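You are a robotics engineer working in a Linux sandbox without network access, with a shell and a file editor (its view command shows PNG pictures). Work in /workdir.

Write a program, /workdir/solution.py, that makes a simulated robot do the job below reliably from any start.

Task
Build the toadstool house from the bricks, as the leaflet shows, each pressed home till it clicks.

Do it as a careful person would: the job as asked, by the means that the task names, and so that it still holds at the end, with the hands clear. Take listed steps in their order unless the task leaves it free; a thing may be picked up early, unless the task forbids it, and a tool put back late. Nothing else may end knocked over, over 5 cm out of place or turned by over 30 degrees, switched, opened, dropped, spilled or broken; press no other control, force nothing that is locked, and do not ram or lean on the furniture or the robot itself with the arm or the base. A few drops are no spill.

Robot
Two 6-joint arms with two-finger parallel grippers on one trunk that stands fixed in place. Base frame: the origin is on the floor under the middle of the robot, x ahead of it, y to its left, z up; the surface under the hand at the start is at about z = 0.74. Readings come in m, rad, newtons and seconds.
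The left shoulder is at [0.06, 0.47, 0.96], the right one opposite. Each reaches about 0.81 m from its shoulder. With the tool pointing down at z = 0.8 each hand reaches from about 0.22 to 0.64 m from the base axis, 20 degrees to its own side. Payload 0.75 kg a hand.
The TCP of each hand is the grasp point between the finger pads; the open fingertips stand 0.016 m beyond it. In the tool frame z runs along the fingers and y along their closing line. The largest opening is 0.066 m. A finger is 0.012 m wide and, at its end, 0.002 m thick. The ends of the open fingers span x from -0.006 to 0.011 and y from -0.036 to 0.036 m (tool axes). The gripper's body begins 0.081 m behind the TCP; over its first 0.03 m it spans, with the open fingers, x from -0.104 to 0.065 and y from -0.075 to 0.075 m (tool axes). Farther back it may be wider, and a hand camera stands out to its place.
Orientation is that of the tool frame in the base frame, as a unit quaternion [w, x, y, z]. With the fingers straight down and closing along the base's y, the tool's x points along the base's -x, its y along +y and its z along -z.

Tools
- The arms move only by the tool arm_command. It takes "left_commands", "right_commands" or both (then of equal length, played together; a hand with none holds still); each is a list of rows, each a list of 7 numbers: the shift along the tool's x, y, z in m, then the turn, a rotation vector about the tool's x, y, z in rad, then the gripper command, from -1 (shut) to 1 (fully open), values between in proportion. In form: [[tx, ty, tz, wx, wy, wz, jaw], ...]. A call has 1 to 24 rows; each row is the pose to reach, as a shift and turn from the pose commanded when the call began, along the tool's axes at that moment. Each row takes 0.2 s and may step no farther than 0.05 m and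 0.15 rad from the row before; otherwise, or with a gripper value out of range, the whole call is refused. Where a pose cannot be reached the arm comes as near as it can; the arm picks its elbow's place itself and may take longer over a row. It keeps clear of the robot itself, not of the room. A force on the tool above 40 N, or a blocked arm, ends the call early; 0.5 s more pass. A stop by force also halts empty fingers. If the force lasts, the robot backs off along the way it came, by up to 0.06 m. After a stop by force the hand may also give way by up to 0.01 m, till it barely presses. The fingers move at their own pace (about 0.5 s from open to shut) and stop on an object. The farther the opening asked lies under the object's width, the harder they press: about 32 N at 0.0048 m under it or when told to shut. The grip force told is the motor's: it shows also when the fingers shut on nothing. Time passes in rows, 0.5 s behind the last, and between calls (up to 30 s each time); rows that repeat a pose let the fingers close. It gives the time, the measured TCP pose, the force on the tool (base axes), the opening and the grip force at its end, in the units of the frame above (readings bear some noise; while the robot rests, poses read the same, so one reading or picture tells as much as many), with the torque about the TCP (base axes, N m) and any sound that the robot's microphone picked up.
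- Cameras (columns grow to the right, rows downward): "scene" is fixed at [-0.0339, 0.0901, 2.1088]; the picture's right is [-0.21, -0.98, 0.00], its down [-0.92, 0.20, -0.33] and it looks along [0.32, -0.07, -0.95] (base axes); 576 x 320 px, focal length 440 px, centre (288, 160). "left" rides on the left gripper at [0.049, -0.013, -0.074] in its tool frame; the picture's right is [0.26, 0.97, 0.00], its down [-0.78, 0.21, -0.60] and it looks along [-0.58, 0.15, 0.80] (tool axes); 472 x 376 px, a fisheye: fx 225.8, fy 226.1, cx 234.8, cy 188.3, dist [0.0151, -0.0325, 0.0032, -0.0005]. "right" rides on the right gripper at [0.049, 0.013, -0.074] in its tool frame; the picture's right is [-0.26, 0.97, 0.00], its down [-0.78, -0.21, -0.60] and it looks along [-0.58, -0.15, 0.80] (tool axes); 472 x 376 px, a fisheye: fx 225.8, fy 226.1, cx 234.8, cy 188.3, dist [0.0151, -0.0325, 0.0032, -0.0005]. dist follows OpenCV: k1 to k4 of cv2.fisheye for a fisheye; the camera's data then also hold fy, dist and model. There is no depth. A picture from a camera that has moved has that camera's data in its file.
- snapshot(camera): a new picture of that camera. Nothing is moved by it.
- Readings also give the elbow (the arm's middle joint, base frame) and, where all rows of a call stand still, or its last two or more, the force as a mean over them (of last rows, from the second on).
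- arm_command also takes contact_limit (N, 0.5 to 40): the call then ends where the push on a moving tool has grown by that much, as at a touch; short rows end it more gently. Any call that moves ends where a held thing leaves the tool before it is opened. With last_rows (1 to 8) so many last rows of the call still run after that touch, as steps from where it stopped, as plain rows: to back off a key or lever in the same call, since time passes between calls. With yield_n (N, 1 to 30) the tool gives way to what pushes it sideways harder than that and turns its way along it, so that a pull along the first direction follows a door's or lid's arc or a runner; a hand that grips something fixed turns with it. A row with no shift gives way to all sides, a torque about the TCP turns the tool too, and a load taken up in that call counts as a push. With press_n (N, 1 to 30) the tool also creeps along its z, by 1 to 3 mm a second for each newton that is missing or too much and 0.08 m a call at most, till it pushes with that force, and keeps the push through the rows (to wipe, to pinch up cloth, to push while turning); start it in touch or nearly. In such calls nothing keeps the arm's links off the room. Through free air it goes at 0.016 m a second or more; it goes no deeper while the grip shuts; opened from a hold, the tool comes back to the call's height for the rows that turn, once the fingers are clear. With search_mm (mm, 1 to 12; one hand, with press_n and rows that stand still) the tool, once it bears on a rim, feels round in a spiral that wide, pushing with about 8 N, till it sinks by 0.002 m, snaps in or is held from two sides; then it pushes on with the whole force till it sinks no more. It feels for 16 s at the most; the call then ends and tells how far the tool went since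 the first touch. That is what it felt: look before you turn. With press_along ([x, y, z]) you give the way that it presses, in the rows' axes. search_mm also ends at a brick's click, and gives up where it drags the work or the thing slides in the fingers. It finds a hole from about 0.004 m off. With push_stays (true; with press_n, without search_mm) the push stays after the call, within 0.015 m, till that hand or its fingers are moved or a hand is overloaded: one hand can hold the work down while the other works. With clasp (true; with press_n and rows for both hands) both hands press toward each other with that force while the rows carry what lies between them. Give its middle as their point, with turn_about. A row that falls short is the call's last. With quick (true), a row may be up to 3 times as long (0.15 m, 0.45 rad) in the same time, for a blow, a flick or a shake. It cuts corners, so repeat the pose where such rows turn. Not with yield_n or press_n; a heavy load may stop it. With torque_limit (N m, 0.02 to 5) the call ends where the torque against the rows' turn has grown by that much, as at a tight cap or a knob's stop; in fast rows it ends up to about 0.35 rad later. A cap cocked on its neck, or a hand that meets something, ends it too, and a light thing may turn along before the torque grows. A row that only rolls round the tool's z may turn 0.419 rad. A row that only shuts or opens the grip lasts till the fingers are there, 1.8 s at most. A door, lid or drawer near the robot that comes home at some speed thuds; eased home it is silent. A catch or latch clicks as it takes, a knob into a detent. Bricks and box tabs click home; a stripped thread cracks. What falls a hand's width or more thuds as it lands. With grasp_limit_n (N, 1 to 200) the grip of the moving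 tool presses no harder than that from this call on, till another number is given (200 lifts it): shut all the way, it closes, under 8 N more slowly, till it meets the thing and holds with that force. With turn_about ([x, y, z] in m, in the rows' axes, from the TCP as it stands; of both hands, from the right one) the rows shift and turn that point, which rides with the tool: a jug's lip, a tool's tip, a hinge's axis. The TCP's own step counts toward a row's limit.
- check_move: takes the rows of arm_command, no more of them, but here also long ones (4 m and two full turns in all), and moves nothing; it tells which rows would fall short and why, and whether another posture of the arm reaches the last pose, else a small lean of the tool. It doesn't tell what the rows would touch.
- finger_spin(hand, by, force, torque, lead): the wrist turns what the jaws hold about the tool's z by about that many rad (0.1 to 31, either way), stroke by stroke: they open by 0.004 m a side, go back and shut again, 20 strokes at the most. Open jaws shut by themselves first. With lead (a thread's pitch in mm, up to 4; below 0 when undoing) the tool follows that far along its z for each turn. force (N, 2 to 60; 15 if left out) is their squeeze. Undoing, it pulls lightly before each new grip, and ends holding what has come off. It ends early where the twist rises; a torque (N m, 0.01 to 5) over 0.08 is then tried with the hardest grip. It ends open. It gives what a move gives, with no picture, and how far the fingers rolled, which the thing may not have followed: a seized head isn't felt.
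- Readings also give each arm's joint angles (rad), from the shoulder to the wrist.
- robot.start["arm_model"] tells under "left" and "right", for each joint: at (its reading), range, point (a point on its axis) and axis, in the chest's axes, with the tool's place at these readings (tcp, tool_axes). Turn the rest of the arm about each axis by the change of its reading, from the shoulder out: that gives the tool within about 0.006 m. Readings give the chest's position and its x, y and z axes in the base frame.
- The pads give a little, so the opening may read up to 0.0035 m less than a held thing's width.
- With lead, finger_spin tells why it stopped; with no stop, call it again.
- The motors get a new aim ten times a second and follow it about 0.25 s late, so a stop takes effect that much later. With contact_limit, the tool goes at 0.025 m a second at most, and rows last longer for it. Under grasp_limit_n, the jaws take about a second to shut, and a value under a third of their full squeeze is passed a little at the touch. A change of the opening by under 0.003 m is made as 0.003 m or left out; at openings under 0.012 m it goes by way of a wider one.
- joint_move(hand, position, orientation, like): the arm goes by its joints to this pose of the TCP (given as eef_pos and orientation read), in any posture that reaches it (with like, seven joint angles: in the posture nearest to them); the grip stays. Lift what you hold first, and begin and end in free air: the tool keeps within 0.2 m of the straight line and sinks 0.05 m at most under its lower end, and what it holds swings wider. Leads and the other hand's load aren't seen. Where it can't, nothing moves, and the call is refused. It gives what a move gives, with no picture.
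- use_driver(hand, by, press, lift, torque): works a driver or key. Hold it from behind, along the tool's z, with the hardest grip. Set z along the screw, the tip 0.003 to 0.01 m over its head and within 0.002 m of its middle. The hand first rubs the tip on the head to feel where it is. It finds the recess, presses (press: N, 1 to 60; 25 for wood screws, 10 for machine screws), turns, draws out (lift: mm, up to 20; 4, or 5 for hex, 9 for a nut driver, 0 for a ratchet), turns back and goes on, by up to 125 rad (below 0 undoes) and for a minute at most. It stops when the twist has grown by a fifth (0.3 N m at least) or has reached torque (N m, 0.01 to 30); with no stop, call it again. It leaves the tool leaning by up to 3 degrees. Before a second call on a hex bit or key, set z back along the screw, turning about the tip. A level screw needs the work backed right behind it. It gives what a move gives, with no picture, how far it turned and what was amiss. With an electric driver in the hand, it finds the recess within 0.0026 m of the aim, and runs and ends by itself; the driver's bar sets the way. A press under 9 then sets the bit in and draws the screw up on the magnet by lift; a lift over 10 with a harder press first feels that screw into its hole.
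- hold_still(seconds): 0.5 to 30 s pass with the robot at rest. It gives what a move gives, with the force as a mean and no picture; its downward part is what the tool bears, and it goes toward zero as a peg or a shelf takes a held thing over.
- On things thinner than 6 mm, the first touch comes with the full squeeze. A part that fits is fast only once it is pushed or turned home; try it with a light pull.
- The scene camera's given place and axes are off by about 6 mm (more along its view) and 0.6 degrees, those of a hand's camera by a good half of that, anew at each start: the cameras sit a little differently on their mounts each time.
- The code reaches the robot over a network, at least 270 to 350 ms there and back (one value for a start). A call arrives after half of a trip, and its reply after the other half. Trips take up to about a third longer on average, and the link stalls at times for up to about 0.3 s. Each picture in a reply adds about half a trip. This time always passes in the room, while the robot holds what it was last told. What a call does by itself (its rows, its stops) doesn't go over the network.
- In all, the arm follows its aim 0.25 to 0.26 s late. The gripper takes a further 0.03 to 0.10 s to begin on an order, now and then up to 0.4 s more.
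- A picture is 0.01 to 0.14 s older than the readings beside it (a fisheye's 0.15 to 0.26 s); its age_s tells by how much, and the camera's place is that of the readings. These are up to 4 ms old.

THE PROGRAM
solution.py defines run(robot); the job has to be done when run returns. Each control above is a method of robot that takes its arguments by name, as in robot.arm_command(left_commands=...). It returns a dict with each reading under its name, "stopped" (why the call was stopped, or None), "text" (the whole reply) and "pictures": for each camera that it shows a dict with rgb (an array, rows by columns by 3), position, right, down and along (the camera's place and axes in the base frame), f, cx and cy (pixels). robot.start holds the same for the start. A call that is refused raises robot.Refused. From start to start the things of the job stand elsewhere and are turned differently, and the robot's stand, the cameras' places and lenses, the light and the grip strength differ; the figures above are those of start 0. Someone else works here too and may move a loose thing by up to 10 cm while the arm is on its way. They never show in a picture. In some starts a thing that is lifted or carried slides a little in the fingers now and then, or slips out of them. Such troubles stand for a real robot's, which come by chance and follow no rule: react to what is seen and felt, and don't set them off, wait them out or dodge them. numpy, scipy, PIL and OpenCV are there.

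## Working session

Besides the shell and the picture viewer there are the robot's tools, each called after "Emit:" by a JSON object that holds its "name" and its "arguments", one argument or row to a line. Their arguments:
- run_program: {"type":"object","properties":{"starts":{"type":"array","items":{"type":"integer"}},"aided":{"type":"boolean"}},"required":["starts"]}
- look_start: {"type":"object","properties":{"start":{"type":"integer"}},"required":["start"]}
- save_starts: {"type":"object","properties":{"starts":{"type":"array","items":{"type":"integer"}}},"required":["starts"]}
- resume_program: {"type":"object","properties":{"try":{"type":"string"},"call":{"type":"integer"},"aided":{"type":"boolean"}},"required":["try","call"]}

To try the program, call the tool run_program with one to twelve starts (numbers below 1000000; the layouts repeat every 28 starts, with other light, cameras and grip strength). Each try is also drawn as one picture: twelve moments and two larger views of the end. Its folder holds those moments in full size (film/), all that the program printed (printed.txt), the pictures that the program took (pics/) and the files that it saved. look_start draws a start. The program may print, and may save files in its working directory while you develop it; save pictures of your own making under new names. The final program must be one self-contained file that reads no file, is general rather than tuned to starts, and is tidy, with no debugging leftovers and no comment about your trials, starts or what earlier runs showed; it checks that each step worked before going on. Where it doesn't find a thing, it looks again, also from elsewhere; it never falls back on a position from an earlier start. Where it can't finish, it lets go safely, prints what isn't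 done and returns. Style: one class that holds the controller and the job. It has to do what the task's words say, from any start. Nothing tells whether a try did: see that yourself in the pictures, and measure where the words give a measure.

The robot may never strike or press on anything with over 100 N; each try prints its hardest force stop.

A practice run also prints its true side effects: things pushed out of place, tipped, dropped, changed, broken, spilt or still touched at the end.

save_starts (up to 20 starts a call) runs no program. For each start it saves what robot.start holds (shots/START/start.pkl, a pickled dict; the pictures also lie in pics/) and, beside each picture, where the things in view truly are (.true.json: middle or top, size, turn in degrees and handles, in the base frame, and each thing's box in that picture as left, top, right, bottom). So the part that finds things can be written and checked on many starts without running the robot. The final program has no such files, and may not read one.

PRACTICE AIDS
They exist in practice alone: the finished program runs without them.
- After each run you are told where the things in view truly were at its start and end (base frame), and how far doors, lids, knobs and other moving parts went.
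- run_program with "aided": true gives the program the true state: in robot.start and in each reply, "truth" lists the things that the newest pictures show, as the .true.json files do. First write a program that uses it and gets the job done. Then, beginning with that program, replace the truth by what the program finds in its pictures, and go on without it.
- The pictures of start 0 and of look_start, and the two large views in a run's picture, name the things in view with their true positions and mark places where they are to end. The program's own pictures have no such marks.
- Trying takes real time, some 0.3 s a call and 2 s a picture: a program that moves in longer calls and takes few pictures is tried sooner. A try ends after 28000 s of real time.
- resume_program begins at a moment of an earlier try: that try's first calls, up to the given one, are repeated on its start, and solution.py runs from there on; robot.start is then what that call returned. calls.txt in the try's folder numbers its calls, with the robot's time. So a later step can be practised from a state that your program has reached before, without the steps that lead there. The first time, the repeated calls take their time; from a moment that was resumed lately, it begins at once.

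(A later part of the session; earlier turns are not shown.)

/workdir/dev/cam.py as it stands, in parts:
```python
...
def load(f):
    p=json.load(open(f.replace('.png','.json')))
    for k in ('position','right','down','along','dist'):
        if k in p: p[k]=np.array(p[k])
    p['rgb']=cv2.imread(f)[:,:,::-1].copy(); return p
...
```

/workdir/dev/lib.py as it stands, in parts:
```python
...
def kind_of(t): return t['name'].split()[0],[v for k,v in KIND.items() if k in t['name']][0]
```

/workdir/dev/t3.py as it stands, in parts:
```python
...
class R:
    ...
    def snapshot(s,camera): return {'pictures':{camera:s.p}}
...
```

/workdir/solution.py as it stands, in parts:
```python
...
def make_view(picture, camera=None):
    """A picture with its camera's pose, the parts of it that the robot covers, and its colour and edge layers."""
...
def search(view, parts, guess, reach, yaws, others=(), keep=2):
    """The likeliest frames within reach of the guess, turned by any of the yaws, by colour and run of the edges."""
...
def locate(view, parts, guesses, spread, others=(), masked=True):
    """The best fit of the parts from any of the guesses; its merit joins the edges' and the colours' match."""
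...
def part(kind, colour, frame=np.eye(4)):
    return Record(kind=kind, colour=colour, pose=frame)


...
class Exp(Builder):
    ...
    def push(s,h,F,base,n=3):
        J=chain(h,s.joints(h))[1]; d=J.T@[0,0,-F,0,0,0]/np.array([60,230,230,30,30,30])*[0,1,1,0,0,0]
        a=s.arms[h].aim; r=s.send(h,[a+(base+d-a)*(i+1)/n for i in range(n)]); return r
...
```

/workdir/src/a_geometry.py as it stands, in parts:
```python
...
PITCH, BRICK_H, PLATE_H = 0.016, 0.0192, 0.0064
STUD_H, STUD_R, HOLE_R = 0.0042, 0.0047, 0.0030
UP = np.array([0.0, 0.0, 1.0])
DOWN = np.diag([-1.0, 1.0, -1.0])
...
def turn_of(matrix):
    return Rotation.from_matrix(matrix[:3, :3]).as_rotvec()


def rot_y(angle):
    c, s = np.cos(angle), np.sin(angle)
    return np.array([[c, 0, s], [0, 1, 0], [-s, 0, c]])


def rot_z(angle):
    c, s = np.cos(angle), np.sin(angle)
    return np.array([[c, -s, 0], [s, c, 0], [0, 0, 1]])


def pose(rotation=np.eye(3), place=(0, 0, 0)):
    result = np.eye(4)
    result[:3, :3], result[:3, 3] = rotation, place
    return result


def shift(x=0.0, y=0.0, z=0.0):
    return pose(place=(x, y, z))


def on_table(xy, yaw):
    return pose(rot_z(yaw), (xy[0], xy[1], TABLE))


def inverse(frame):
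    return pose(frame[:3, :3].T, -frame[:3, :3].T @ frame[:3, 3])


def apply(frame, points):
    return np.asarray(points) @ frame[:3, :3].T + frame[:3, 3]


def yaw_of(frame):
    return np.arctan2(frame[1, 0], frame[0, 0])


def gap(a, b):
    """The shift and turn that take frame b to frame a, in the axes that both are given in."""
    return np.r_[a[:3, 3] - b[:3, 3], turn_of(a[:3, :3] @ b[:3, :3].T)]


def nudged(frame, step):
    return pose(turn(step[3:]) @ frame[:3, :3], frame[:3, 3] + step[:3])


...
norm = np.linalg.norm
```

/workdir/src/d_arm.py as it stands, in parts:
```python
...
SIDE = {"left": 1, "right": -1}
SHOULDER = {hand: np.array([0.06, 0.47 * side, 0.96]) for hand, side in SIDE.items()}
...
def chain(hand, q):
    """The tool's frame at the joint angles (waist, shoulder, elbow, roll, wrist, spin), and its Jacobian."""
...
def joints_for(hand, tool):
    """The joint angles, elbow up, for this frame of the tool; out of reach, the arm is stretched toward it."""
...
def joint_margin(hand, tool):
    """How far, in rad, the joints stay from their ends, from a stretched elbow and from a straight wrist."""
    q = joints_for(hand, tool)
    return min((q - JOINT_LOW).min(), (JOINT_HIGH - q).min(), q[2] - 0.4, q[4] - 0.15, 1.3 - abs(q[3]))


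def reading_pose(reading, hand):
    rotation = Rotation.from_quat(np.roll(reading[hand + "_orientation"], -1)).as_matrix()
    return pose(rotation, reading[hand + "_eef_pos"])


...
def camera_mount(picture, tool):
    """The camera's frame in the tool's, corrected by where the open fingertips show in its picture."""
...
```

Emit:
{"name": "run_program", "arguments": {
  "starts": [16,19,22]
}}

```text
start 16: the program ran to its end; ended at 212 s after 120 calls; force stops 0; side effects: none; picture: runs/010_start16/film.png
truly, at the start (base frame, m): green base plate middle [0.321, -0.119, 0.745], turned -150.0 degrees; white two-by-two brick middle [0.517, 0.005, 0.752], turned 138.0 degrees; white two-by-two brick middle [0.457, -0.309, 0.752], turned 129.0 degrees; yellow two-by-two brick middle [0.419, -0.387, 0.752], turned -39.0 degrees; yellow two-by-two brick middle [0.526, 0.114, 0.752], turned 133.0 degrees; white two-by-six arch brick middle [0.398, 0.056, 0.752], turned 71.0 degrees; red two-by-four brick middle [0.43, 0.397, 0.752], turned -115.0 degrees; red two-by-four brick middle [0.452, -0.164, 0.752], turned -4.0 degrees; white two-by-two brick middle [0.526, -0.136, 0.752], turned 120.0 degrees; red two-by-two brick middle [0.419, 0.296, 0.752], turned 35.0 degrees; red two-by-two sloped brick middle [0.491, 0.216, 0.752], turned 135.0 degrees; red two-by-two sloped brick middle [0.322, -0.381, 0.752], turned -142.0 degrees; red two-by-two brick middle [0.35, 0.223, 0.752], turned -38.0 degrees; red two-by-two sloped brick middle [0.467, -0.066, 0.752], turned -77.0 degrees; white two-by-two sloped brick middle [0.271, 0.129, 0.752], turned -104.0 degrees; red two-by-four building plate middle [0.272, 0.328, 0.745], turned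 166.0 degrees
truly, at the end (base frame, m): green base plate middle [0.321, -0.119, 0.745], turned -150.0 degrees; white two-by-two brick middle [0.517, 0.005, 0.752], turned 138.0 degrees; white two-by-two brick middle [0.457, -0.309, 0.752], turned 129.0 degrees; yellow two-by-two brick middle [0.419, -0.387, 0.752], turned -39.0 degrees; yellow two-by-two brick middle [0.526, 0.114, 0.752], turned 133.0 degrees; white two-by-six arch brick middle [0.398, 0.056, 0.752], turned 71.0 degrees; red two-by-four brick middle [0.43, 0.397, 0.752], turned -115.0 degrees; red two-by-four brick middle [0.452, -0.164, 0.752], turned -4.0 degrees; white two-by-two brick middle [0.526, -0.136, 0.752], turned 120.0 degrees; red two-by-two brick middle [0.419, 0.296, 0.752], turned 35.0 degrees; red two-by-two sloped brick middle [0.491, 0.216, 0.752], turned 135.0 degrees; red two-by-two sloped brick middle [0.322, -0.381, 0.752], turned -142.0 degrees; red two-by-two brick middle [0.35, 0.223, 0.752], turned -38.0 degrees; red two-by-two sloped brick middle [0.467, -0.066, 0.752], turned -77.0 degrees; white two-by-two sloped brick middle [0.271, 0.129, 0.752], turned -104.0 degrees; red two-by-four building plate middle [0.272, 0.328, 0.745], turned 166.0 degrees
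left [-0.5 -1.7 -0.3  1.5 -0.5  0.3] 1.1
right [ 0.1 -4.8  0.1 -0.2  0.4  0. ] 2.2

start 19: the program ran to its end; ended at 210 s after 120 calls; force stops 0; side effects: none; picture: runs/010_start19/film.png
truly, at the start (base frame, m): green base plate middle [0.437, -0.057, 0.745], turned -164.0 degrees; white two-by-two brick middle [0.394, -0.275, 0.752], turned -91.0 degrees; white two-by-two brick middle [0.553, 0.034, 0.752], turned -5.0 degrees; yellow two-by-two brick middle [0.428, -0.162, 0.752], turned -6.0 degrees; yellow two-by-two brick middle [0.324, -0.002, 0.752], turned 48.0 degrees; white two-by-six arch brick middle [0.48, -0.379, 0.752], turned 54.0 degrees; red two-by-four brick middle [0.429, 0.235, 0.752], turned -32.0 degrees; red two-by-four brick middle [0.534, -0.163, 0.752], turned 21.0 degrees; white two-by-two brick middle [0.521, 0.136, 0.752], turned -147.0 degrees; red two-by-two brick middle [0.519, 0.363, 0.752], turned -140.0 degrees; red two-by-two sloped brick middle [0.403, 0.046, 0.752], turned 174.0 degrees; red two-by-two sloped brick middle [0.487, -0.28, 0.752], turned 102.0 degrees; red two-by-two brick middle [0.434, 0.109, 0.752], turned -147.0 degrees; red two-by-two sloped brick middle [0.608, -0.196, 0.752], turned -102.0 degrees; white two-by-two sloped brick middle [0.456, 0.307, 0.752], turned -137.0 degrees; red two-by-four building plate middle [0.629, 0.214, 0.745], turned 109.0 degrees
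truly, at the end (base frame, m): green base plate middle [0.437, -0.057, 0.745], turned -164.0 degrees; white two-by-two brick middle [0.394, -0.275, 0.752], turned -91.0 degrees; white two-by-two brick middle [0.553, 0.034, 0.752], turned -5.0 degrees; yellow two-by-two brick middle [0.428, -0.162, 0.752], turned -6.0 degrees; yellow two-by-two brick middle [0.324, -0.002, 0.752], turned 48.0 degrees; white two-by-six arch brick middle [0.48, -0.379, 0.752], turned 54.0 degrees; red two-by-four brick middle [0.429, 0.235, 0.752], turned -32.0 degrees; red two-by-four brick middle [0.534, -0.163, 0.752], turned 21.0 degrees; white two-by-two brick middle [0.521, 0.136, 0.752], turned -147.0 degrees; red two-by-two brick middle [0.519, 0.363, 0.752], turned -140.0 degrees; red two-by-two sloped brick middle [0.403, 0.046, 0.752], turned 174.0 degrees; red two-by-two sloped brick middle [0.487, -0.28, 0.752], turned 102.0 degrees; red two-by-two brick middle [0.434, 0.109, 0.752], turned -147.0 degrees; red two-by-two sloped brick middle [0.608, -0.196, 0.752], turned -102.0 degrees; white two-by-two sloped brick middle [0.456, 0.307, 0.752], turned -137.0 degrees; red two-by-four building plate middle [0.629, 0.214, 0.745], turned 109.0 degrees
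left [ 0.1 -0.4 -0.6 -0.3 -0.2  0. ] 1.1
right [-0.1 -3.2 -0.2  0.5 -0.4 -0. ] 2.2

start 22: the program ran to its end; ended at 211 s after 120 calls; force stops 0; side effects: none; picture: runs/010_start22/film.png
truly, at the start (base frame, m): green base plate middle [0.518, 0.038, 0.745], turned -31.0 degrees; white two-by-two brick middle [0.375, 0.091, 0.752], turned -82.0 degrees; white two-by-two brick middle [0.602, -0.076, 0.752], turned 110.0 degrees; yellow two-by-two brick middle [0.411, -0.19, 0.752], turned -106.0 degrees; yellow two-by-two brick middle [0.373, 0.199, 0.752], turned 55.0 degrees; white two-by-six arch brick middle [0.412, -0.398, 0.752], turned -122.0 degrees; red two-by-four brick middle [0.481, -0.128, 0.752], turned -33.0 degrees; red two-by-four brick middle [0.499, 0.185, 0.752], turned 168.0 degrees; white two-by-two brick middle [0.305, -0.113, 0.752], turned -85.0 degrees; red two-by-two brick middle [0.454, 0.277, 0.752], turned 64.0 degrees; red two-by-two sloped brick middle [0.316, 0.103, 0.752], turned -180.0 degrees; red two-by-two sloped brick middle [0.502, -0.214, 0.752], turned 51.0 degrees; red two-by-two brick middle [0.295, 0.172, 0.752], turned 175.0 degrees; red two-by-two sloped brick middle [0.525, -0.318, 0.752], turned 160.0 degrees; white two-by-two sloped brick middle [0.645, 0.334, 0.752], turned 149.0 degrees; red two-by-four building plate middle [0.357, 0.314, 0.745], turned -20.0 degrees
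truly, at the end (base frame, m): green base plate middle [0.518, 0.038, 0.745], turned -31.0 degrees; white two-by-two brick middle [0.375, 0.091, 0.752], turned -82.0 degrees; white two-by-two brick middle [0.602, -0.076, 0.752], turned 110.0 degrees; yellow two-by-two brick middle [0.411, -0.19, 0.752], turned -106.0 degrees; yellow two-by-two brick middle [0.373, 0.199, 0.752], turned 55.0 degrees; white two-by-six arch brick middle [0.412, -0.398, 0.752], turned -122.0 degrees; red two-by-four brick middle [0.481, -0.128, 0.752], turned -33.0 degrees; red two-by-four brick middle [0.499, 0.185, 0.752], turned 168.0 degrees; white two-by-two brick middle [0.305, -0.113, 0.752], turned -85.0 degrees; red two-by-two brick middle [0.454, 0.277, 0.752], turned 64.0 degrees; red two-by-two sloped brick middle [0.316, 0.103, 0.752], turned -180.0 degrees; red two-by-two sloped brick middle [0.502, -0.214, 0.752], turned 51.0 degrees; red two-by-two brick middle [0.295, 0.172, 0.752], turned 175.0 degrees; red two-by-two sloped brick middle [0.525, -0.318, 0.752], turned 160.0 degrees; white two-by-two sloped brick middle [0.645, 0.334, 0.752], turned 149.0 degrees; red two-by-four building plate middle [0.357, 0.314, 0.745], turned -20.0 degrees
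left [-0.6 -0.7 -0.7  1.8 -0.4 -0.2] 1.1
right [-0.5 -5.3 -0.4  1.5 -3.1 -0. ] 2.2
```

```bash
cd /workdir; cat > dev/t7.py <<'E'
exec(open('dev/lib.py').read())
for st in (16,19,22):
    L,R=pickle.load(open(f'runs/010_start{st}/log.pkl','rb'))
    for h in SIDE:
        M=[e for e in L if e[0]=='mv' and e[1]==h]
        lag=np.array([(e[5]-e[6])*1e3 for e in M]); way=np.array([e[4] for e in M]); mv=np.array([(e[6]-e[2])*1e3 for e in M]); n=np.array([len(e[3]) for e in M])
        s=''
        for j in range(6):
            for sg in (-1,1):
                m=(way[:,j]==sg)&(mv[:,j]*sg>4)
                s+=' %5.1f±%.1f'%(lag[m,j].mean(),lag[m,j].std()) if m.any() else '     -    '
            s+=' |'
        print(st,h[0],s)
        if st==16:
            A=np.array([np.r_[r[1],r[2]] for r in R if r[0]==h]); 
            if h=='left':
                print('lag',((A[:,:6]-A[:,6:])*1e3).T); print('dq',(np.diff(A[:,6:],axis=0)*1e3).T)
L,R=pickle.load(open(f'runs/010_start16/log.pkl','rb'))
for e in [e for e in L if e[0]=='mv' and e[1]=='right'][1:21]: print(len(e[3]),np.round(e[6],1),(e[6]-e[2])*1e3,(e[5]-e[6])*1e3)
E
python3 dev/t7.py
```

```text
16 l   -2.4±2.0   3.7±2.0 | -38.2±5.8  -3.0±2.9 | -12.8±3.4   1.9±2.9 |  -0.3±1.0   0.9±1.3 |  -5.6±4.2   1.6±3.1 |  -4.4±3.6   1.4±3.2 |
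lag [[  2.    0.2   1.8   2.2   3.5   1.7  -0.1  -2.   -3.7  -5.   -5.3  -5.2  -4.8  -2.9  -1.1   0.3   2.2   1.5   2.4   2.4   0.7   1.1   1.6]
 [ -4.9  -4.9  -3.5  -1.4  -0.2  -6.8 -11.8 -16.8 -21.9 -26.3 -30.6 -35.5 -39.  -42.8 -38.  -32.4 -27.8 -23.4 -18.7 -14.5  -9.3  -5.2  -4.4]
 [  2.6   2.3   0.9  -6.   -5.   -7.9  -9.5 -11.1 -12.9 -11.2 -10.4 -11.7 -13.4 -10.5  -6.9  -8.8  -6.1  -3.1  -1.1  -0.3   1.3  -2.9  -1.5]
 [  2.8   5.1   1.7   2.9  -1.7  -0.4  -2.8  -2.   -1.3   0.4   2.7   0.6  -0.5  -0.5   1.7   3.9   3.    5.3   1.    1.5   3.5   4.2   1.2]
 [ -5.5  -1.7   0.5   5.3   7.9   1.6  -1.2  -3.1   1.   -1.8  -3.6  -3.9   0.8   3.4   1.3   7.4   5.7   6.    3.3   3.7   3.2   5.6   8.5]
 [ -0.4   1.5   0.5   3.3   3.6  -0.9  -3.9  -0.4  -3.6  -6.4  -9.5  -5.3  -5.2  -6.1  -3.5  -0.5   2.8   3.7   1.8   4.7  -2.7   0.6   1.8]]
dq [[ 3.6  0.2  1.4  0.5 -0.   0.1  0.  -0.1 -0.5 -1.5 -1.9 -2.2 -3.7 -0.   0.4 -0.2  2.5  1.   1.7  3.6  1.4  1.2]
 [ 4.5  3.1  2.4  3.3  2.1  0.5  0.5  0.7 -0.2 -0.1  0.4 -1.  -0.7 -0.2 -1.1 -0.1  0.1 -0.2  0.4 -0.7  0.4  3.7]
 [ 3.3  4.4 10.   2.  -0.1 -1.4 -1.4 -1.2 -4.7 -3.7 -1.7 -1.3 -5.9 -0.6  4.9  0.3 -0.1  1.   2.2  1.4  7.2  1.6]
 [ 0.1  5.7  1.2  7.  -3.7  0.  -3.3 -3.1 -4.1 -4.7 -0.3 -1.3 -2.4  0.2  0.2  3.3  0.2  6.7  1.9  0.3  1.8  5.4]
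 [-1.4  0.2 -2.4 -0.2  4.   0.4 -0.5 -6.5  0.4 -0.6 -2.1 -7.2 -5.   4.5 -3.7  4.2  2.1  5.1  2.   2.9 -0.  -0.5]
 [ 1.1  4.   0.2  2.7  1.5  0.  -6.5  0.2 -0.2  0.1 -7.1 -3.1 -2.1  0.4  0.1 -0.3  2.1  4.8  0.2 10.3 -0.3  1.8]]
16 r   -3.8±1.8   2.6±1.2 | -38.2±8.0  -4.4±3.2 | -11.9±3.7   4.0±2.1 |   0.8±2.2   1.6±2.2 |  -7.1±3.1   1.9±3.2 |  -3.5±4.8   3.2±2.6 |
19 l   -2.5±1.6   1.0±1.3 | -40.2±3.7  -3.9±2.6 | -11.8±2.3   3.7±2.7 |  -0.1±2.1   0.4±1.2 |  -6.5±3.9   2.4±2.2 |  -4.0±3.8   1.6±3.5 |
19 r   -2.5±1.2   1.6±1.7 | -39.5±6.5  -4.0±3.0 | -11.9±1.7   4.6±3.2 |   1.5±1.8   1.8±1.5 |  -8.0±3.4   1.6±2.3 |  -2.2±3.6   2.3±3.2 |
22 l   -1.9±1.0   3.1±2.6 | -38.7±4.3  -3.7±2.0 | -10.5±2.7   2.9±1.6 |  -0.7±1.5   0.1±1.7 |  -7.4±2.5   2.3±2.7 |  -3.0±3.2   2.4±3.5 |
22 r   -2.9±1.1   1.8±1.1 | -37.7±6.1  -4.9±3.2 | -11.6±3.9   3.6±2.9 |  -0.4±1.4   1.2±1.1 |  -5.7±4.0   0.1±4.0 |  -4.6±3.1   2.1±3.2 |
14 [ 0.8  0.8  1.   0.   1.4 -0.2] [ 767.3  763.2 -952.5    6.7  176.9 -150.2] [  3.8  -2.8 -19.6   0.2   9.7  -7.7]
4 [ 0.8  0.8  1.1 -0.   1.3 -0.2] [  0.9  36.1  41.6  -6.2 -69.9 -10.6] [ 2.9 -7.9  1.2 -0.7 -5.8  2.9]
3 [ 0.8  0.8  1.1 -0.   1.3 -0.2] [  1.4  25.7  15.8   0.7 -39.1   8.9] [  1.5  -8.5   7.8   5.6 -14.2   3. ]
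4 [ 0.8  0.8  1.   0.   1.3 -0.2] [ -1.2 -27.7 -52.9   4.2  95.2  -3.7] [ -2.7 -54.5  -7.4   1.4  -2.6  -2.3]
16 [ 0.4  0.2  1.9 -0.   1.  -2.2] [ -365.8  -561.4   887.1   -10.5  -344.  -1991. ] [ -6.6 -35.4   2.9   4.9  -5.6 -14.5]
4 [ 0.4  0.3  2.  -0.   0.9 -2.2] [ -1.1  52.3  35.2   6.7 -94.2  -9. ] [-5.5 -3.5  2.4  5.2 -3.4 -5.5]
4 [ 0.4  0.3  2.   0.   0.9 -2.2] [ -4.1  40.8  15.2   3.8 -57.9  -6.9] [-1.5 -1.9  4.9  1.4 -5.6  1.4]
4 [ 0.4  0.2  1.9  0.   1.  -2.2] [  1.  -75.5 -36.8  -1.6 120.1   6.9] [  3.  -34.8 -15.2  -3.9   4.5   3.5]
15 [ 0.4  0.4  1.7 -0.   1.1 -0.6] [ -10.2  107.7 -216.3   -5.7  106.5 1608.6] [ -2.3  -2.9 -12.9   1.8  -0.5   5.4]
4 [ 0.4  0.4  1.8 -0.   1.  -0.5] [ -1.2  50.7  34.9   3.8 -86.2   7.3] [-0.6 -3.3  3.5  5.  -7.9 -2. ]
4 [ 0.4  0.4  1.8  0.   0.9 -0.6] [  1.5  39.3  16.2   5.1 -55.6  -7.2] [ 2.9 -5.3  4.7 -0.  -7.  -3.8]
4 [ 0.4  0.4  1.7 -0.   1.  -0.6] [  0.4 -63.5 -39.2  -6.9 109.4  -3. ] [  2.5 -40.5 -12.2  -0.2   3.3  -0.2]
16 [ 0.7  0.6  1.3 -0.   1.2 -1.9] [  294.8   229.4  -435.9     1.7   201.4 -1352.9] [  1.7  -8.1 -11.2   5.2   2.1  -3.7]
4 [ 0.7  0.7  1.3  0.   1.2 -1.9] [ -2.4  37.4  39.2   6.7 -79.2  -1.4] [-1.2 -6.9  4.5 -1.5 -4.2  6.7]
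3 [ 0.7  0.7  1.4 -0.   1.1 -1.9] [  2.6  32.6  16.1  -6.9 -40.7   5.6] [  1.5 -10.    7.5  -1.6 -12.    1.1]
4 [ 0.7  0.6  1.3 -0.   1.2 -1.9] [ -0.4 -44.5 -41.5  -0.9  94.4  -0.6] [ -3.4 -48.5 -11.    6.4   1.6  -7.4]
20 [0.6 0.  2.2 0.  0.9 0.2] [ -63.7 -591.8  860.6    4.6 -285.3 2094.3] [ -3.  -30.4   5.    1.7  -8.1   1.4]
4 [ 0.6  0.1  2.2 -0.   0.8  0.2] [  -3.3   65.6   40.1   -3.7 -108.   -10.2] [ 0.3 -0.5  2.5 -1.6 -6.2  2.6]
4 [0.6 0.2 2.2 0.  0.8 0.2] [  5.3  49.5  18.    4.9 -68.2   8.4] [ 0.4  1.   3.9  0.5 -8.3  3.2]
4 [ 0.6  0.1  2.2 -0.   0.9  0.2] [ -3.4 -96.8 -38.9  -6.2 137.8  -5.5] [ -1.6 -27.  -17.5  -0.3   4.   -0.3]
```

```bash
cd /workdir; cat > dev/t8.py <<'E'
exec(open('dev/lib.py').read())
def things(s):
    seen={}
    for c in ('scene','left','right'):
        for t in json.load(open(f'shots/{s}/pics/000_{c}.true.json'))['things']: seen[(t['name'],tuple(t['centre']))]=t
    return list(seen.values())
def need(t,delta):
    col,k=kind_of(t); c=np.array(t['centre']); best=99
    for h in SIDE:
        for q in range(0,4,1 if k in('2x2','round') else 2):
            for d in {-delta,0,delta}:
                for tilt in range(0,60,5):
                    R=rot_z(np.radians(t['yaw']+90*q+d))@rot_y(np.radians(tilt))@DOWN
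                    M=pose(R,[c[0],c[1],0.753 if k!='flat' else 0.745])@shift(z=-0.012)
                    if tilt<best and joint_margin(h,M)>0.02: best=tilt
    return best
if __name__=='__main__':
  for s in range(28):
    T=things(s); o=[]
    for t in T:
        r=min(norm(np.array(t['centre'][:2])-SHOULDER[h][:2]) for h in SIDE)
        if 'base' in t['name']: p='%d plate (%.2f,%.2f) r%.2f'%(s,*t['centre'][:2],r)
        elif r>0.58: o.append('%s %.2f:%d/%d'%(kind_of(t)[1],r,need(t,0),need(t,25)))
    print(p,'xmin %.2f |'%min(t['centre'][0] for t in T),', '.join(o))
E
python3 dev/t8.py
```

```text
0 plate (0.45,0.01) r0.60 xmin 0.29 | 2x2 0.67:25/25, 2x2 0.66:25/20, slope 0.60:5/5, slope 0.60:0/0
1 plate (0.38,-0.07) r0.51 xmin 0.28 | 2x2 0.73:50/50, 2x2 0.58:0/0, 2x2 0.60:5/5
2 plate (0.43,-0.01) r0.59 xmin 0.29 | 2x2 0.71:55/35, 2x2 0.64:40/15
3 plate (0.50,0.02) r0.63 xmin 0.28 | 
4 plate (0.53,0.09) r0.60 xmin 0.33 | 2x2 0.68:25/25, arch 0.65:20/20
5 plate (0.41,0.06) r0.54 xmin 0.29 | 2x2 0.69:30/30, 2x4 0.67:35/25, slope 0.60:15/5
6 plate (0.53,0.01) r0.66 xmin 0.29 | arch 0.63:15/10, flat 0.59:0/0
7 plate (0.46,0.07) r0.57 xmin 0.31 | 2x2 0.67:30/30, 2x2 0.66:45/20, 2x4 0.61:5/5, slope 0.71:99/40
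8 plate (0.37,-0.04) r0.53 xmin 0.28 | 2x2 0.59:0/0, arch 0.66:99/25
9 plate (0.44,0.04) r0.57 xmin 0.30 | 2x2 0.65:40/20, 2x2 0.61:35/5
10 plate (0.40,0.10) r0.50 xmin 0.27 | 2x2 0.64:20/15, 2x4 0.66:25/25
11 plate (0.52,0.03) r0.63 xmin 0.26 | 
12 plate (0.58,0.09) r0.65 xmin 0.34 | 2x2 0.60:5/5, 2x2 0.68:30/30, arch 0.61:5/5, 2x4 0.59:0/0, 2x2 0.59:0/0
13 plate (0.56,0.07) r0.64 xmin 0.27 | slope 0.62:15/10
14 plate (0.45,0.04) r0.58 xmin 0.29 | 2x2 0.65:20/15, 2x2 0.69:30/30
15 plate (0.49,0.02) r0.63 xmin 0.29 | 2x2 0.58:0/0, slope 0.61:10/5
16 plate (0.32,-0.12) r0.44 xmin 0.27 | 2x2 0.65:30/20, 2x2 0.59:0/0
17 plate (0.51,-0.02) r0.64 xmin 0.31 | 2x2 0.64:15/15
18 plate (0.63,-0.14) r0.66 xmin 0.36 | 2x2 0.66:40/20, 2x4 0.70:99/50, slope 0.62:10/10, slope 0.62:10/10, flat 0.66:99/25
19 plate (0.44,-0.06) r0.56 xmin 0.32 | 2x2 0.66:25/20, slope 0.61:10/5, flat 0.62:15/10
20 plate (0.40,0.28) r0.39 xmin 0.27 | 2x2 0.60:5/5, arch 0.59:0/0, 2x4 0.64:20/15, 2x4 0.60:5/5, slope 0.59:0/0
21 plate (0.62,0.11) r0.67 xmin 0.33 | arch 0.61:5/5, 2x4 0.61:5/5, 2x4 0.66:99/25
22 plate (0.52,0.04) r0.63 xmin 0.29 | 2x2 0.67:25/25, slope 0.60:5/5
23 plate (0.51,-0.06) r0.61 xmin 0.28 | 2x4 0.58:0/0
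24 plate (0.56,0.04) r0.66 xmin 0.38 | 2x2 0.69:99/30, 2x2 0.69:35/30, slope 0.60:0/0, 2x2 0.69:35/35, slope 0.73:99/99
25 plate (0.52,-0.07) r0.61 xmin 0.30 | arch 0.62:10/10
26 plate (0.43,0.07) r0.55 xmin 0.30 | 2x2 0.68:30/30, slope 0.61:5/5, flat 0.66:99/99
27 plate (0.39,-0.06) r0.53 xmin 0.28 | 
```

```bash
cd /workdir; cat >> src/d_arm.py <<'E'


# The joints' stiffness in N m/rad, and how far a joint's aim leads it when it moves back or forth, in rad.
STIFFNESS = np.array([43, 265, 227, 10, 37, 10])


def leads(hand, q):
    reach = norm(chain(hand, q)[0][:2, 3] - SHOULDER[hand][:2])
    return np.array([[-2.6, -8 - 66 * reach, -12, -0.5, -6.5, -3.6], [2.3, 5 - 20 * reach, 3.5, 1.0, 1.8, 2.2]]) / 1000


# How far an arm may truly be from its readings: joint offsets, sag with reach, the tool's seat, and a local rest.
ARM_DOUBT = np.array([0.02] + [0.03] * 7 + [0.002] * 3 + [0.007] * 3 + [0.0007] * 3 + [0.003] * 3)
LOCAL = slice(14, 20)


def true_tool(hand, q, errors):
    reach = norm(chain(hand, q)[0][:2, 3] - SHOULDER[hand][:2]) - 0.5
    tool = chain(hand, q + errors[:6] + reach * np.r_[0, errors[6:8], 0, 0, 0])[0]
    return nudged(tool @ nudged(np.eye(4), errors[8:14]), errors[LOCAL])


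def grasp_frame(x, y, tips, heading, lean):
    """The tool over a point, fingers leaning toward the heading, with their lowest corner at the height tips."""
    tool = pose(rot_z(heading) @ rot_y(-lean) @ DOWN)
    pad, corner = apply(tool, [(0.002, 0, 0.011), (0.009, 0, 0.016)])
    return shift(x - pad[0], y - pad[1], tips - corner[2]) @ tool
E
cat > src/k_control.py <<'E'


class Builder:
    """The controller of both arms, what it knows of the table, and the job."""

    def __init__(self, robot):
        self.robot, self.reading = robot, robot.start
        self.state, self.doubt = np.zeros(2 * len(ARM_DOUBT)), np.diag(np.tile(ARM_DOUBT, 2) ** 2)
        self.arms = {hand: Record(aim=None, opening=WIDE, seen_at=self.joints(hand), mount=None, load=None,
                                  slots=np.arange(len(ARM_DOUBT)) + index * len(ARM_DOUBT))
                     for index, hand in enumerate(SIDE)}
        self.bricks, self.house, self.leaflet, self.table = [], None, None, None
        self.clicked = False

    # ------------------------------------------------------------ moving

    def command(self, control, **arguments):
        self.reading = control(**arguments)
        self.clicked |= "click" in str(self.reading.get("heard"))

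    def joints(self, hand):
        side = -SIDE[hand]
        q = np.delete(self.reading[hand + "_joint angles"], 2) * (side, 1, 1, side, 1, side)
        tool, rates = chain(hand, q)
        weights = np.array([5, 5, 5, 0.5, 0.5, 0.5])
        rates, rest = rates * weights[:, None], gap(reading_pose(self.reading, hand), tool) * weights
        return q + np.linalg.solve(rates.T @ rates + np.eye(6), rates.T @ rest)

    def tool(self, hand):
        return true_tool(hand, self.joints(hand), self.state[self.arms[hand].slots])

    def as_read(self, hand, target):
        """What the tool's pose reads when it truly is at the target."""
        errors, plain = self.state[self.arms[hand].slots], target
        for _ in range(3):
            q = joints_for(hand, plain)
            plain = nudged(target, gap(chain(hand, q)[0], true_tool(hand, q, errors)))
        return plain

    def anchor(self, hand):
        """Gives the arm an aim that is known exactly, where it stands in free air."""
        q, side = self.joints(hand), -SIDE[hand]
        q += leads(hand, q).mean(0)
        tool = chain(hand, q)[0]
        self.command(self.robot.joint_move, hand=hand, position=tool[:3, 3].tolist(),
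                     orientation=np.roll(Rotation.from_matrix(tool[:3, :3]).as_quat(), 1).tolist(),
                     like=np.insert(q * (side, 1, 1, side, 1, side), 2, 0).tolist())
        self.arms[hand].aim, self.arms[hand].anchored = q, True

    def send(self, hand, aims, opening=None):
        """Plays joint aims as rows; tells whether they all ran."""
        arm = self.arms[hand]
        arm.opening = arm.opening if opening is None else opening
        aims, frames = list(aims), [chain(hand, arm.aim)[0]]
        while aims:
            frames, rows = frames[-1:], []
            while aims and len(rows) < 24:
                frame = chain(hand, aims[0])[0]
                step = gap(frame, frames[-1])
                if norm(step[:3]) > 0.049 or norm(step[3:]) > 0.148:
                    aims.insert(0, (aims[0] + arm.aim) / 2)
                    continue
                arm.aim, row = aims.pop(0), inverse(frames[0]) @ frame
                frames.append(frame)
                rows.append([*row[:3, 3].tolist(), *turn_of(row).tolist(), 2 * float(arm.opening) / WIDE - 1])
            self.command(self.robot.arm_command, **{hand + "_commands": rows})
            if self.reading["stopped"]:
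                arm.aim, arm.anchored = self.joints(hand), False
                return False
        return True

    def move(self, hand, *targets, pace=0.035, opening=None, push=0.0):
        """Takes the tool through the targets on straight lines, each joint's aim leading it by its friction."""
        path = [self.joints(hand)]
        for target in targets:
            goal = self.as_read(hand, target)
            start, change = path[-1], joints_for(hand, goal) - path[-1]
            line = np.linspace(chain(hand, start)[0][:3, 3], goal[:3, 3], 13)
            path += [joints_for(hand, pose(chain(hand, start + change * i / 12)[0][:3, :3], line[i]))
                     for i in range(1, 13)]
        frames = [chain(hand, q)[0] for q in path]
        steps = np.array([gap(b, a) for a, b in zip(frames, frames[1:])])
        rows = np.r_[0, np.cumsum(np.maximum(norm(steps[:, :3], axis=1) / pace, norm(steps[:, 3:], axis=1) / 0.12))]
        times = rows[-1] - np.r_[0, 0.1, 0.4, np.arange(1, rows[-1])]
        times = times[np.r_[True, times[1:] > 0]][::-1]
        last, aims = path[0], []
        back, forth = leads(hand, last)
        way = np.clip((self.arms[hand].aim - last - back) / (forth - back), 0.2, 0.8)
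        for q in np.transpose([np.interp(times, rows, joint) for joint in np.transpose(path)]):
            moving = np.abs(q - last) > 0.001
            way, last = np.where(moving, q > last, way), np.where(moving, q, last)
            back, forth = leads(hand, q)
            aims.append(q + back + way * (forth - back) + self.strain(hand, q, push))
        return self.send(hand, aims, opening)

    @staticmethod
    def strain(hand, q, push):
        """How far the aims must lead the joints for the tool to push straight down with this force."""
        return -push * chain(hand, q)[1][2] / STIFFNESS

    def rest(self, hand, opening=None):
        """Takes all push off the tool and leaves the joints where they are; then sets the fingers."""
        q, aim = self.joints(hand), self.arms[hand].aim
        easy = q + leads(hand, q).mean(0)
        if np.abs(self.strain(hand, q, 1) @ (aim - easy)) > 0.02 * np.abs(self.strain(hand, q, 1)).sum():
            self.send(hand, [(aim + easy) / 2, easy])
        if opening is not None:
            self.send(hand, [easy], opening)

    def settle(self, hand, held, goal, tolerance=0.00035):
        """Trims the wrist till the frame held, lowered by the shoulder alone, would land on the goal."""
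        extra = np.zeros(3)
        for _ in range(8):
            q = self.joints(hand)
            frame, rates = self.tool(hand) @ held, chain(hand, q)[1]
            rates[:3] += np.cross(rates[3:].T, frame[:3, 3] - self.tool(hand)[:3, 3]).T
            error = gap(goal, frame)
            lower = error[2] / rates[2, 1]
            error -= rates[:, 1] * lower
            rates -= np.outer(rates[:, 1], rates[2] / rates[2, 1])
            trims = np.linalg.solve(rates[[0, 1, 5], 3:], error[[0, 1, 5]])
            sizes = np.abs(trims) * np.r_[norm(rates[:2, 3:5], axis=0), 0.035]
            dbg('settle', np.round(error * U, 2), sizes * 1e3, (self.arms[hand].aim - q) * 1e3)
            if sizes.max() < tolerance:
                break
            back, forth = leads(hand, q)
            aim = q + (back + forth) / 2
            aim[1] = q[1] + forth[1] - 0.005
            if _ > 0:
                stuck = np.abs(q - before)[3:] < 0.001
                extra = np.where(stuck & (sizes > tolerance), extra + 0.002 * np.sign(trims), 0)
            aim[3:] = np.where(sizes > tolerance, q[3:] + trims + extra + np.where(trims > 0, forth[3:], back[3:]), aim[3:])
            before = q
            if not self.send(hand, [aim]):
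                break
        return sizes.max() < 2 * tolerance

    def lower(self, hand, drop, push):
        """Lowers the tool by the shoulder alone, so that the other joints stay trimmed, and on to a light push."""
        q = self.joints(hand)
        back, forth = leads(hand, q)
        start = q + (back + forth) / 2
        start[1] = q[1] + forth[1]
        end = start.copy()
        end[1] += self.strain(hand, q, push)[1] - drop / chain(hand, q)[1][2, 1]
        return self.send(hand, np.linspace(start, end, 4)[1:])

    def press(self, hand, push):
        """Pushes straight down on what the tool already bears on."""
        q = self.joints(hand)
        back, forth = leads(hand, q)
        end = q + (back + forth) / 2 + self.strain(hand, q, push)
        end[1] += (forth - back)[1] / 2
        return self.send(hand, np.linspace(self.arms[hand].aim, end, 4)[1:])

    # ------------------------------------------------------------ seeing

    def look(self, hand):
        """A view from the hand; the arm's local error is forgotten as far as it has moved since the last."""
        arm, q = self.arms[hand], self.joints(hand)
        kept = np.exp(-norm((q - arm.seen_at) * (1, 1, 1, 1, 1, 0.3)) / 0.5)
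        local, arm.seen_at = arm.slots[LOCAL], q
        self.state[local] *= kept
        self.doubt[local] *= kept
        self.doubt[:, local] *= kept
        self.doubt[local, local] += (1.02 - kept ** 2) * ARM_DOUBT[LOCAL] ** 2
        view = make_view(self.robot.snapshot(camera=hand)["pictures"][hand], self.tool(hand) @ arm.mount)
        view.hand = hand
        return view

    def new_thing(self, parts, frame):
        thing = Record(parts=parts, slots=len(self.state) + np.arange(3))
        self.state, self.doubt = np.pad(self.state, (0, 3)), np.pad(self.doubt, (0, 3))
        self.put(thing, frame)
        return thing

    def put(self, thing, frame, doubt=0.02):
        self.state[thing.slots] = *frame[:2, 3], yaw_of(frame)
        self.loosen(thing, doubt)

    def loosen(self, thing, doubt):
        self.doubt[thing.slots, thing.slots] += (doubt * np.array([1, 1, 20])) ** 2

    def where(self, thing):
        return on_table(self.state[thing.slots[:2]], self.state[thing.slots[2]])

    def fuse(self, view, thing, fit):
        """Corrects the arm's errors and the thing's place by a fit, unless it is too far from what was expected."""
        arm, q = self.arms[view.hand], self.joints(view.hand)
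        in_tool = arm.mount @ inverse(view.pose) @ fit.pose
        noise = 4 * np.linalg.inv(fit.information + np.eye(6)) + np.diag([1e-8] * 3 + [1e-6] * 3)
        state = self.state
        for _ in range(2):
            errors = state[arm.slots]
            seen = true_tool(view.hand, q, errors) @ in_tool
            rates = np.zeros((6, len(state)))
            rates[:, arm.slots] = np.transpose([gap(seen, true_tool(view.hand, q, errors + 1e-5 * d) @ in_tool) * 1e5
                                                for d in np.eye(len(errors))])
            rates[[0, 1, 5], thing.slots] = 1
            surprise = gap(seen, on_table(state[thing.slots[:2]], state[thing.slots[2]])) + rates @ (state - self.state)
            spread = rates @ self.doubt @ rates.T + noise
            gain = np.linalg.solve(spread, rates @ self.doubt).T
            state = self.state + gain @ surprise
        oddness = surprise @ np.linalg.solve(spread, surprise)
        dbg('fuse', thing.parts[0].kind, surprise * U, 'chi %.1f match %.2f col %.2f n %d' % (oddness, fit.match, fit.colour, fit.count))
        if oddness > 60:
            return False
        self.state, self.doubt = state, self.doubt - gain @ spread @ gain.T
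        self.doubt = (self.doubt + self.doubt.T) / 2
        view.pose = self.tool(view.hand) @ arm.mount
        return True
E
sed -i 's/^UP = np.array/WIDE = 0.066\nUP = np.array/' src/a_geometry.py
cat > dev/dbg.py <<'E'


import pickle,time
np.set_printoptions(precision=1,suppress=True,linewidth=220)
U=np.array([1e3]*3+[57.3]*3); LOG=[]; TXT=open('trace.txt','w'); NCALL=[0]
def dbg(*a): print('%d|'%NCALL[0],*a,file=TXT,flush=True)
def show(M): return str(M[:3,3]*1e3)+' '+str(np.degrees(turn_of(M)))
class Spy:
    def __init__(s,r): s.r=r; s.start=r.start; s.Refused=r.Refused; s.truth=r.start.get('truth')
    def __getattr__(s,name):
        def f(**k):
            r=getattr(s.r,name)(**k); NCALL[0]+=1
            if r.get('truth'): s.truth=r['truth']
            if r['stopped'] or r.get('heard'): dbg('**',name,r['stopped'],r.get('heard'))
            return r
        return f
E
cat > dev/e3.py <<'E'
class Exp(Builder):
    def see(s,h,thing,reach=0.012,yaws=(0,),others=(),v=None):
        v=v or s.look(h); g=[s.where(thing)]
        if reach: g+=search(v,thing.parts,g[0],reach,np.radians(yaws),others)
        f=locate(v,thing.parts,g,[.01]*3+[.1]*3,others); s.fuse(v,thing,f); return v
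    def held(s,v,parts,H,spread=(.003,.001,.003,.02,.1,.02)):
        f=locate(v,parts,[s.tool(v.hand)@H],spread,masked=False); H=inverse(s.tool(v.hand))@f.pose
        dbg('held',show(H),'match %.2f'%f.match); return H
    def upright(s,h,M,period,like=0):
        return min([M@pose(rot_z(k*period)) for k in range(int(round(2*np.pi/period)))],key=lambda m:abs(joints_for(h,m@pose(DOWN))[5]-like))
    def st(s,h,tag,M): dbg(tag,gap(s.tool(h),M)*U,s.reading[h+'_wrist_force'],s.reading[h+'_gripper_width'],s.reading[h+'_finger_force'])
    def tr(s,name): return [(t['centre'],t['yaw'],t['tilt']) for t in s.robot.truth or [] if name in t['name']]
def run(robot):
    s=Exp(Spy(robot)); h='left'
    for a in SIDE:
        s.arms[a].mount=camera_mount(robot.start['pictures'][a],reading_pose(robot.start,a)); s.anchor(a)
    s.move('right',pose(DOWN,[0.3,-0.45,1.0]))
    house=s.new_thing([part('base','green')],on_table((0.518,0.038),np.radians(-31)))
    s.move(h,pose(rot_z(-0.7)@DOWN,[0.45,0.1,0.88])); s.see(h,house,0.03,(-6,-3,0,3,6))
    G=grasp_frame(-0.04,0,PLATE_H+0.0003,0,np.radians(15))
    s.move(h,shift(z=0.04)@s.where(house)@G); s.see(h,house)
    s.move(h,shift(z=0.009)@s.where(house)@G,pace=0.015,opening=0.029); s.see(h,house,0); s.st(h,'hover',s.where(house)@G)
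    s.settle(h,np.eye(4),s.where(house)@G,0.0006); s.lower(h,(s.tool(h)[2,3]-(s.where(house)@G)[2,3]),3); s.st(h,'down',s.where(house)@G)
    s.send(h,[s.arms[h].aim],0); s.st(h,'shut',s.where(house)@G); s.see(h,house,0); H=inverse(s.tool(h))@s.where(house)
    A=s.where(house); B=on_table((0.395,-0.025),np.radians(-75))
    way=[nudged(A,gap(B,A)*t)@inverse(H) for t in np.linspace(0,1,5)[1:]]
    s.move(h,*way,pace=0.012,push=3); s.st(h,'slid',way[-1]); s.rest(h,0.031); s.put(house,s.tool(h)@H,0.005); s.move(h,shift(z=0.05)@s.tool(h),pace=0.02); s.see(h,house,0.02,(-8,0,8)); dbg(s.tr('base'),show(s.where(house)))
    # capture range
    b=s.new_thing([part('2x2','white')],on_table((0.375,0.091),np.radians(-82))); G=grasp_frame(0,0,0.0065,0,0); per=np.pi/2
    s.move(h,shift(z=0.035)@s.upright(h,s.where(b),per)@G,opening=WIDE); s.see(h,b,0.016,(-10,0,10))
    M=s.upright(h,s.where(b),per); s.move(h,M@G,pace=0.015); s.see(h,b,0); H=inverse(s.tool(h))@s.upright(h,s.where(b),per); s.rest(h,0); H[1,3]=0
    slot=shift(-0.032,0.016,PLATE_H); tg=lambda: s.where(house)@slot
    s.move(h,shift(z=0.03)@s.tool(h),shift(z=0.03)@tg()@inverse(H))
    rng=np.random.default_rng(0); 
    for i in range(22):
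        off=shift(*(rng.uniform(-1,1,2)*0.0016 if i else (0,0)))
        s.move(h,shift(z=0.0075)@tg()@off@inverse(H),pace=0.01)
        s.loosen(house,0.001); v=s.look(h); H=s.held(v,b.parts,H); s.see(h,house,0.005,others=[('2x2',s.tool(h)@H)],v=v)
        s.settle(h,H,tg()@off@shift(z=0.004)); s.lower(h,gap(s.tool(h)@H,tg())[2]-0.004,7)
        R=inverse(tg())@s.tool(h)@H; dbg('TRY',np.round(off[:2,3]*1e3,2).tolist(),np.round(gap(R,np.eye(4))*U,2).tolist(),s.reading[h+'_wrist_force'])
        if s.clicked: break
        s.move(h,shift(z=0.014)@s.tool(h),pace=0.01)
    if not s.clicked:
        off=shift(0.002,0.0015); s.move(h,shift(z=0.0075)@tg()@off@inverse(H),pace=0.01); s.loosen(house,0.001); v=s.look(h); H=s.held(v,b.parts,H); s.see(h,house,0.005,others=[('2x2',s.tool(h)@H)],v=v)
        s.settle(h,H,tg()@off@shift(z=0.004)); s.lower(h,gap(s.tool(h)@H,tg())[2]-0.004,2); dbg('pre',gap(inverse(tg())@s.tool(h)@H,np.eye(4))*U); dbg('CALL',NCALL)
        s.command(s.robot.arm_command,left_commands=[[0]*6+[-1]]*4,press_n=20,search_mm=4,press_along=(s.tool(h)[:3,:3].T@-UP).tolist()); dbg([l for l in s.reading['text'].split('\n') if not l.startswith(('left_','right','chest'))])
        dbg('post',gap(inverse(tg())@s.tool(h)@H,np.eye(4))*U); s.look(h); dbg(s.tr('base'),s.tr('white two-by-two b'))
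        s.arms[h].aim=s.joints(h)+0; s.command(s.robot.arm_command,left_commands=[[0,0,-0.015,0,0,0,-1]]*2)
    else: s.rest(h,0.05)
    s.command(s.robot.arm_command,left_commands=[[0]*6+[0.5],[0,0,-0.03,0,0,0,0.5]])
E
cat src/[a-k]_*.py dev/dbg.py dev/e3.py > solution.py
```

```text
(no output)
```

Emit:
{"name": "run_program", "arguments": {
  "starts": [22],
  "aided": true
}}

```text
start 22: the program ran to its end; ended at 313 s after 241 calls; force stops 0; side effects: none; picture: runs/011_start22/film.png
truly, at the start (base frame, m): green base plate middle [0.518, 0.038, 0.745], turned -31.0 degrees; white two-by-two brick middle [0.375, 0.091, 0.752], turned -82.0 degrees; white two-by-two brick middle [0.602, -0.076, 0.752], turned 110.0 degrees; yellow two-by-two brick middle [0.411, -0.19, 0.752], turned -106.0 degrees; yellow two-by-two brick middle [0.373, 0.199, 0.752], turned 55.0 degrees; white two-by-six arch brick middle [0.412, -0.398, 0.752], turned -122.0 degrees; red two-by-four brick middle [0.481, -0.128, 0.752], turned -33.0 degrees; red two-by-four brick middle [0.499, 0.185, 0.752], turned 168.0 degrees; white two-by-two brick middle [0.305, -0.113, 0.752], turned -85.0 degrees; red two-by-two brick middle [0.454, 0.277, 0.752], turned 64.0 degrees; red two-by-two sloped brick middle [0.316, 0.103, 0.752], turned -180.0 degrees; red two-by-two sloped brick middle [0.502, -0.214, 0.752], turned 51.0 degrees; red two-by-two brick middle [0.295, 0.172, 0.752], turned 175.0 degrees; red two-by-two sloped brick middle [0.525, -0.318, 0.752], turned 160.0 degrees; white two-by-two sloped brick middle [0.645, 0.334, 0.752], turned 149.0 degrees; red two-by-four building plate middle [0.357, 0.314, 0.745], turned -20.0 degrees
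truly, at the end (base frame, m): green base plate middle [0.531, -0.047, 0.745], turned -29.0 degrees; white two-by-two brick middle [0.455, -0.003, 0.752], turned -54.0 degrees; white two-by-two brick middle [0.611, -0.081, 0.752], turned 112.0 degrees; yellow two-by-two brick middle [0.411, -0.19, 0.752], turned -106.0 degrees; yellow two-by-two brick middle [0.373, 0.199, 0.752], turned 55.0 degrees; white two-by-six arch brick middle [0.412, -0.398, 0.752], turned -122.0 degrees; red two-by-four brick middle [0.481, -0.128, 0.752], turned -33.0 degrees; red two-by-four brick middle [0.499, 0.185, 0.752], turned 168.0 degrees; white two-by-two brick middle [0.305, -0.113, 0.752], turned -85.0 degrees; red two-by-two brick middle [0.454, 0.277, 0.752], turned 64.0 degrees; red two-by-two sloped brick middle [0.315, 0.103, 0.752], turned 180.0 degrees; red two-by-two sloped brick middle [0.502, -0.214, 0.752], turned 51.0 degrees; red two-by-two brick middle [0.295, 0.172, 0.752], turned 175.0 degrees; red two-by-two sloped brick middle [0.525, -0.318, 0.752], turned 160.0 degrees; white two-by-two sloped brick middle [0.645, 0.334, 0.752], turned 149.0 degrees; red two-by-four building plate middle [0.357, 0.314, 0.745], turned -20.0 degrees
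```

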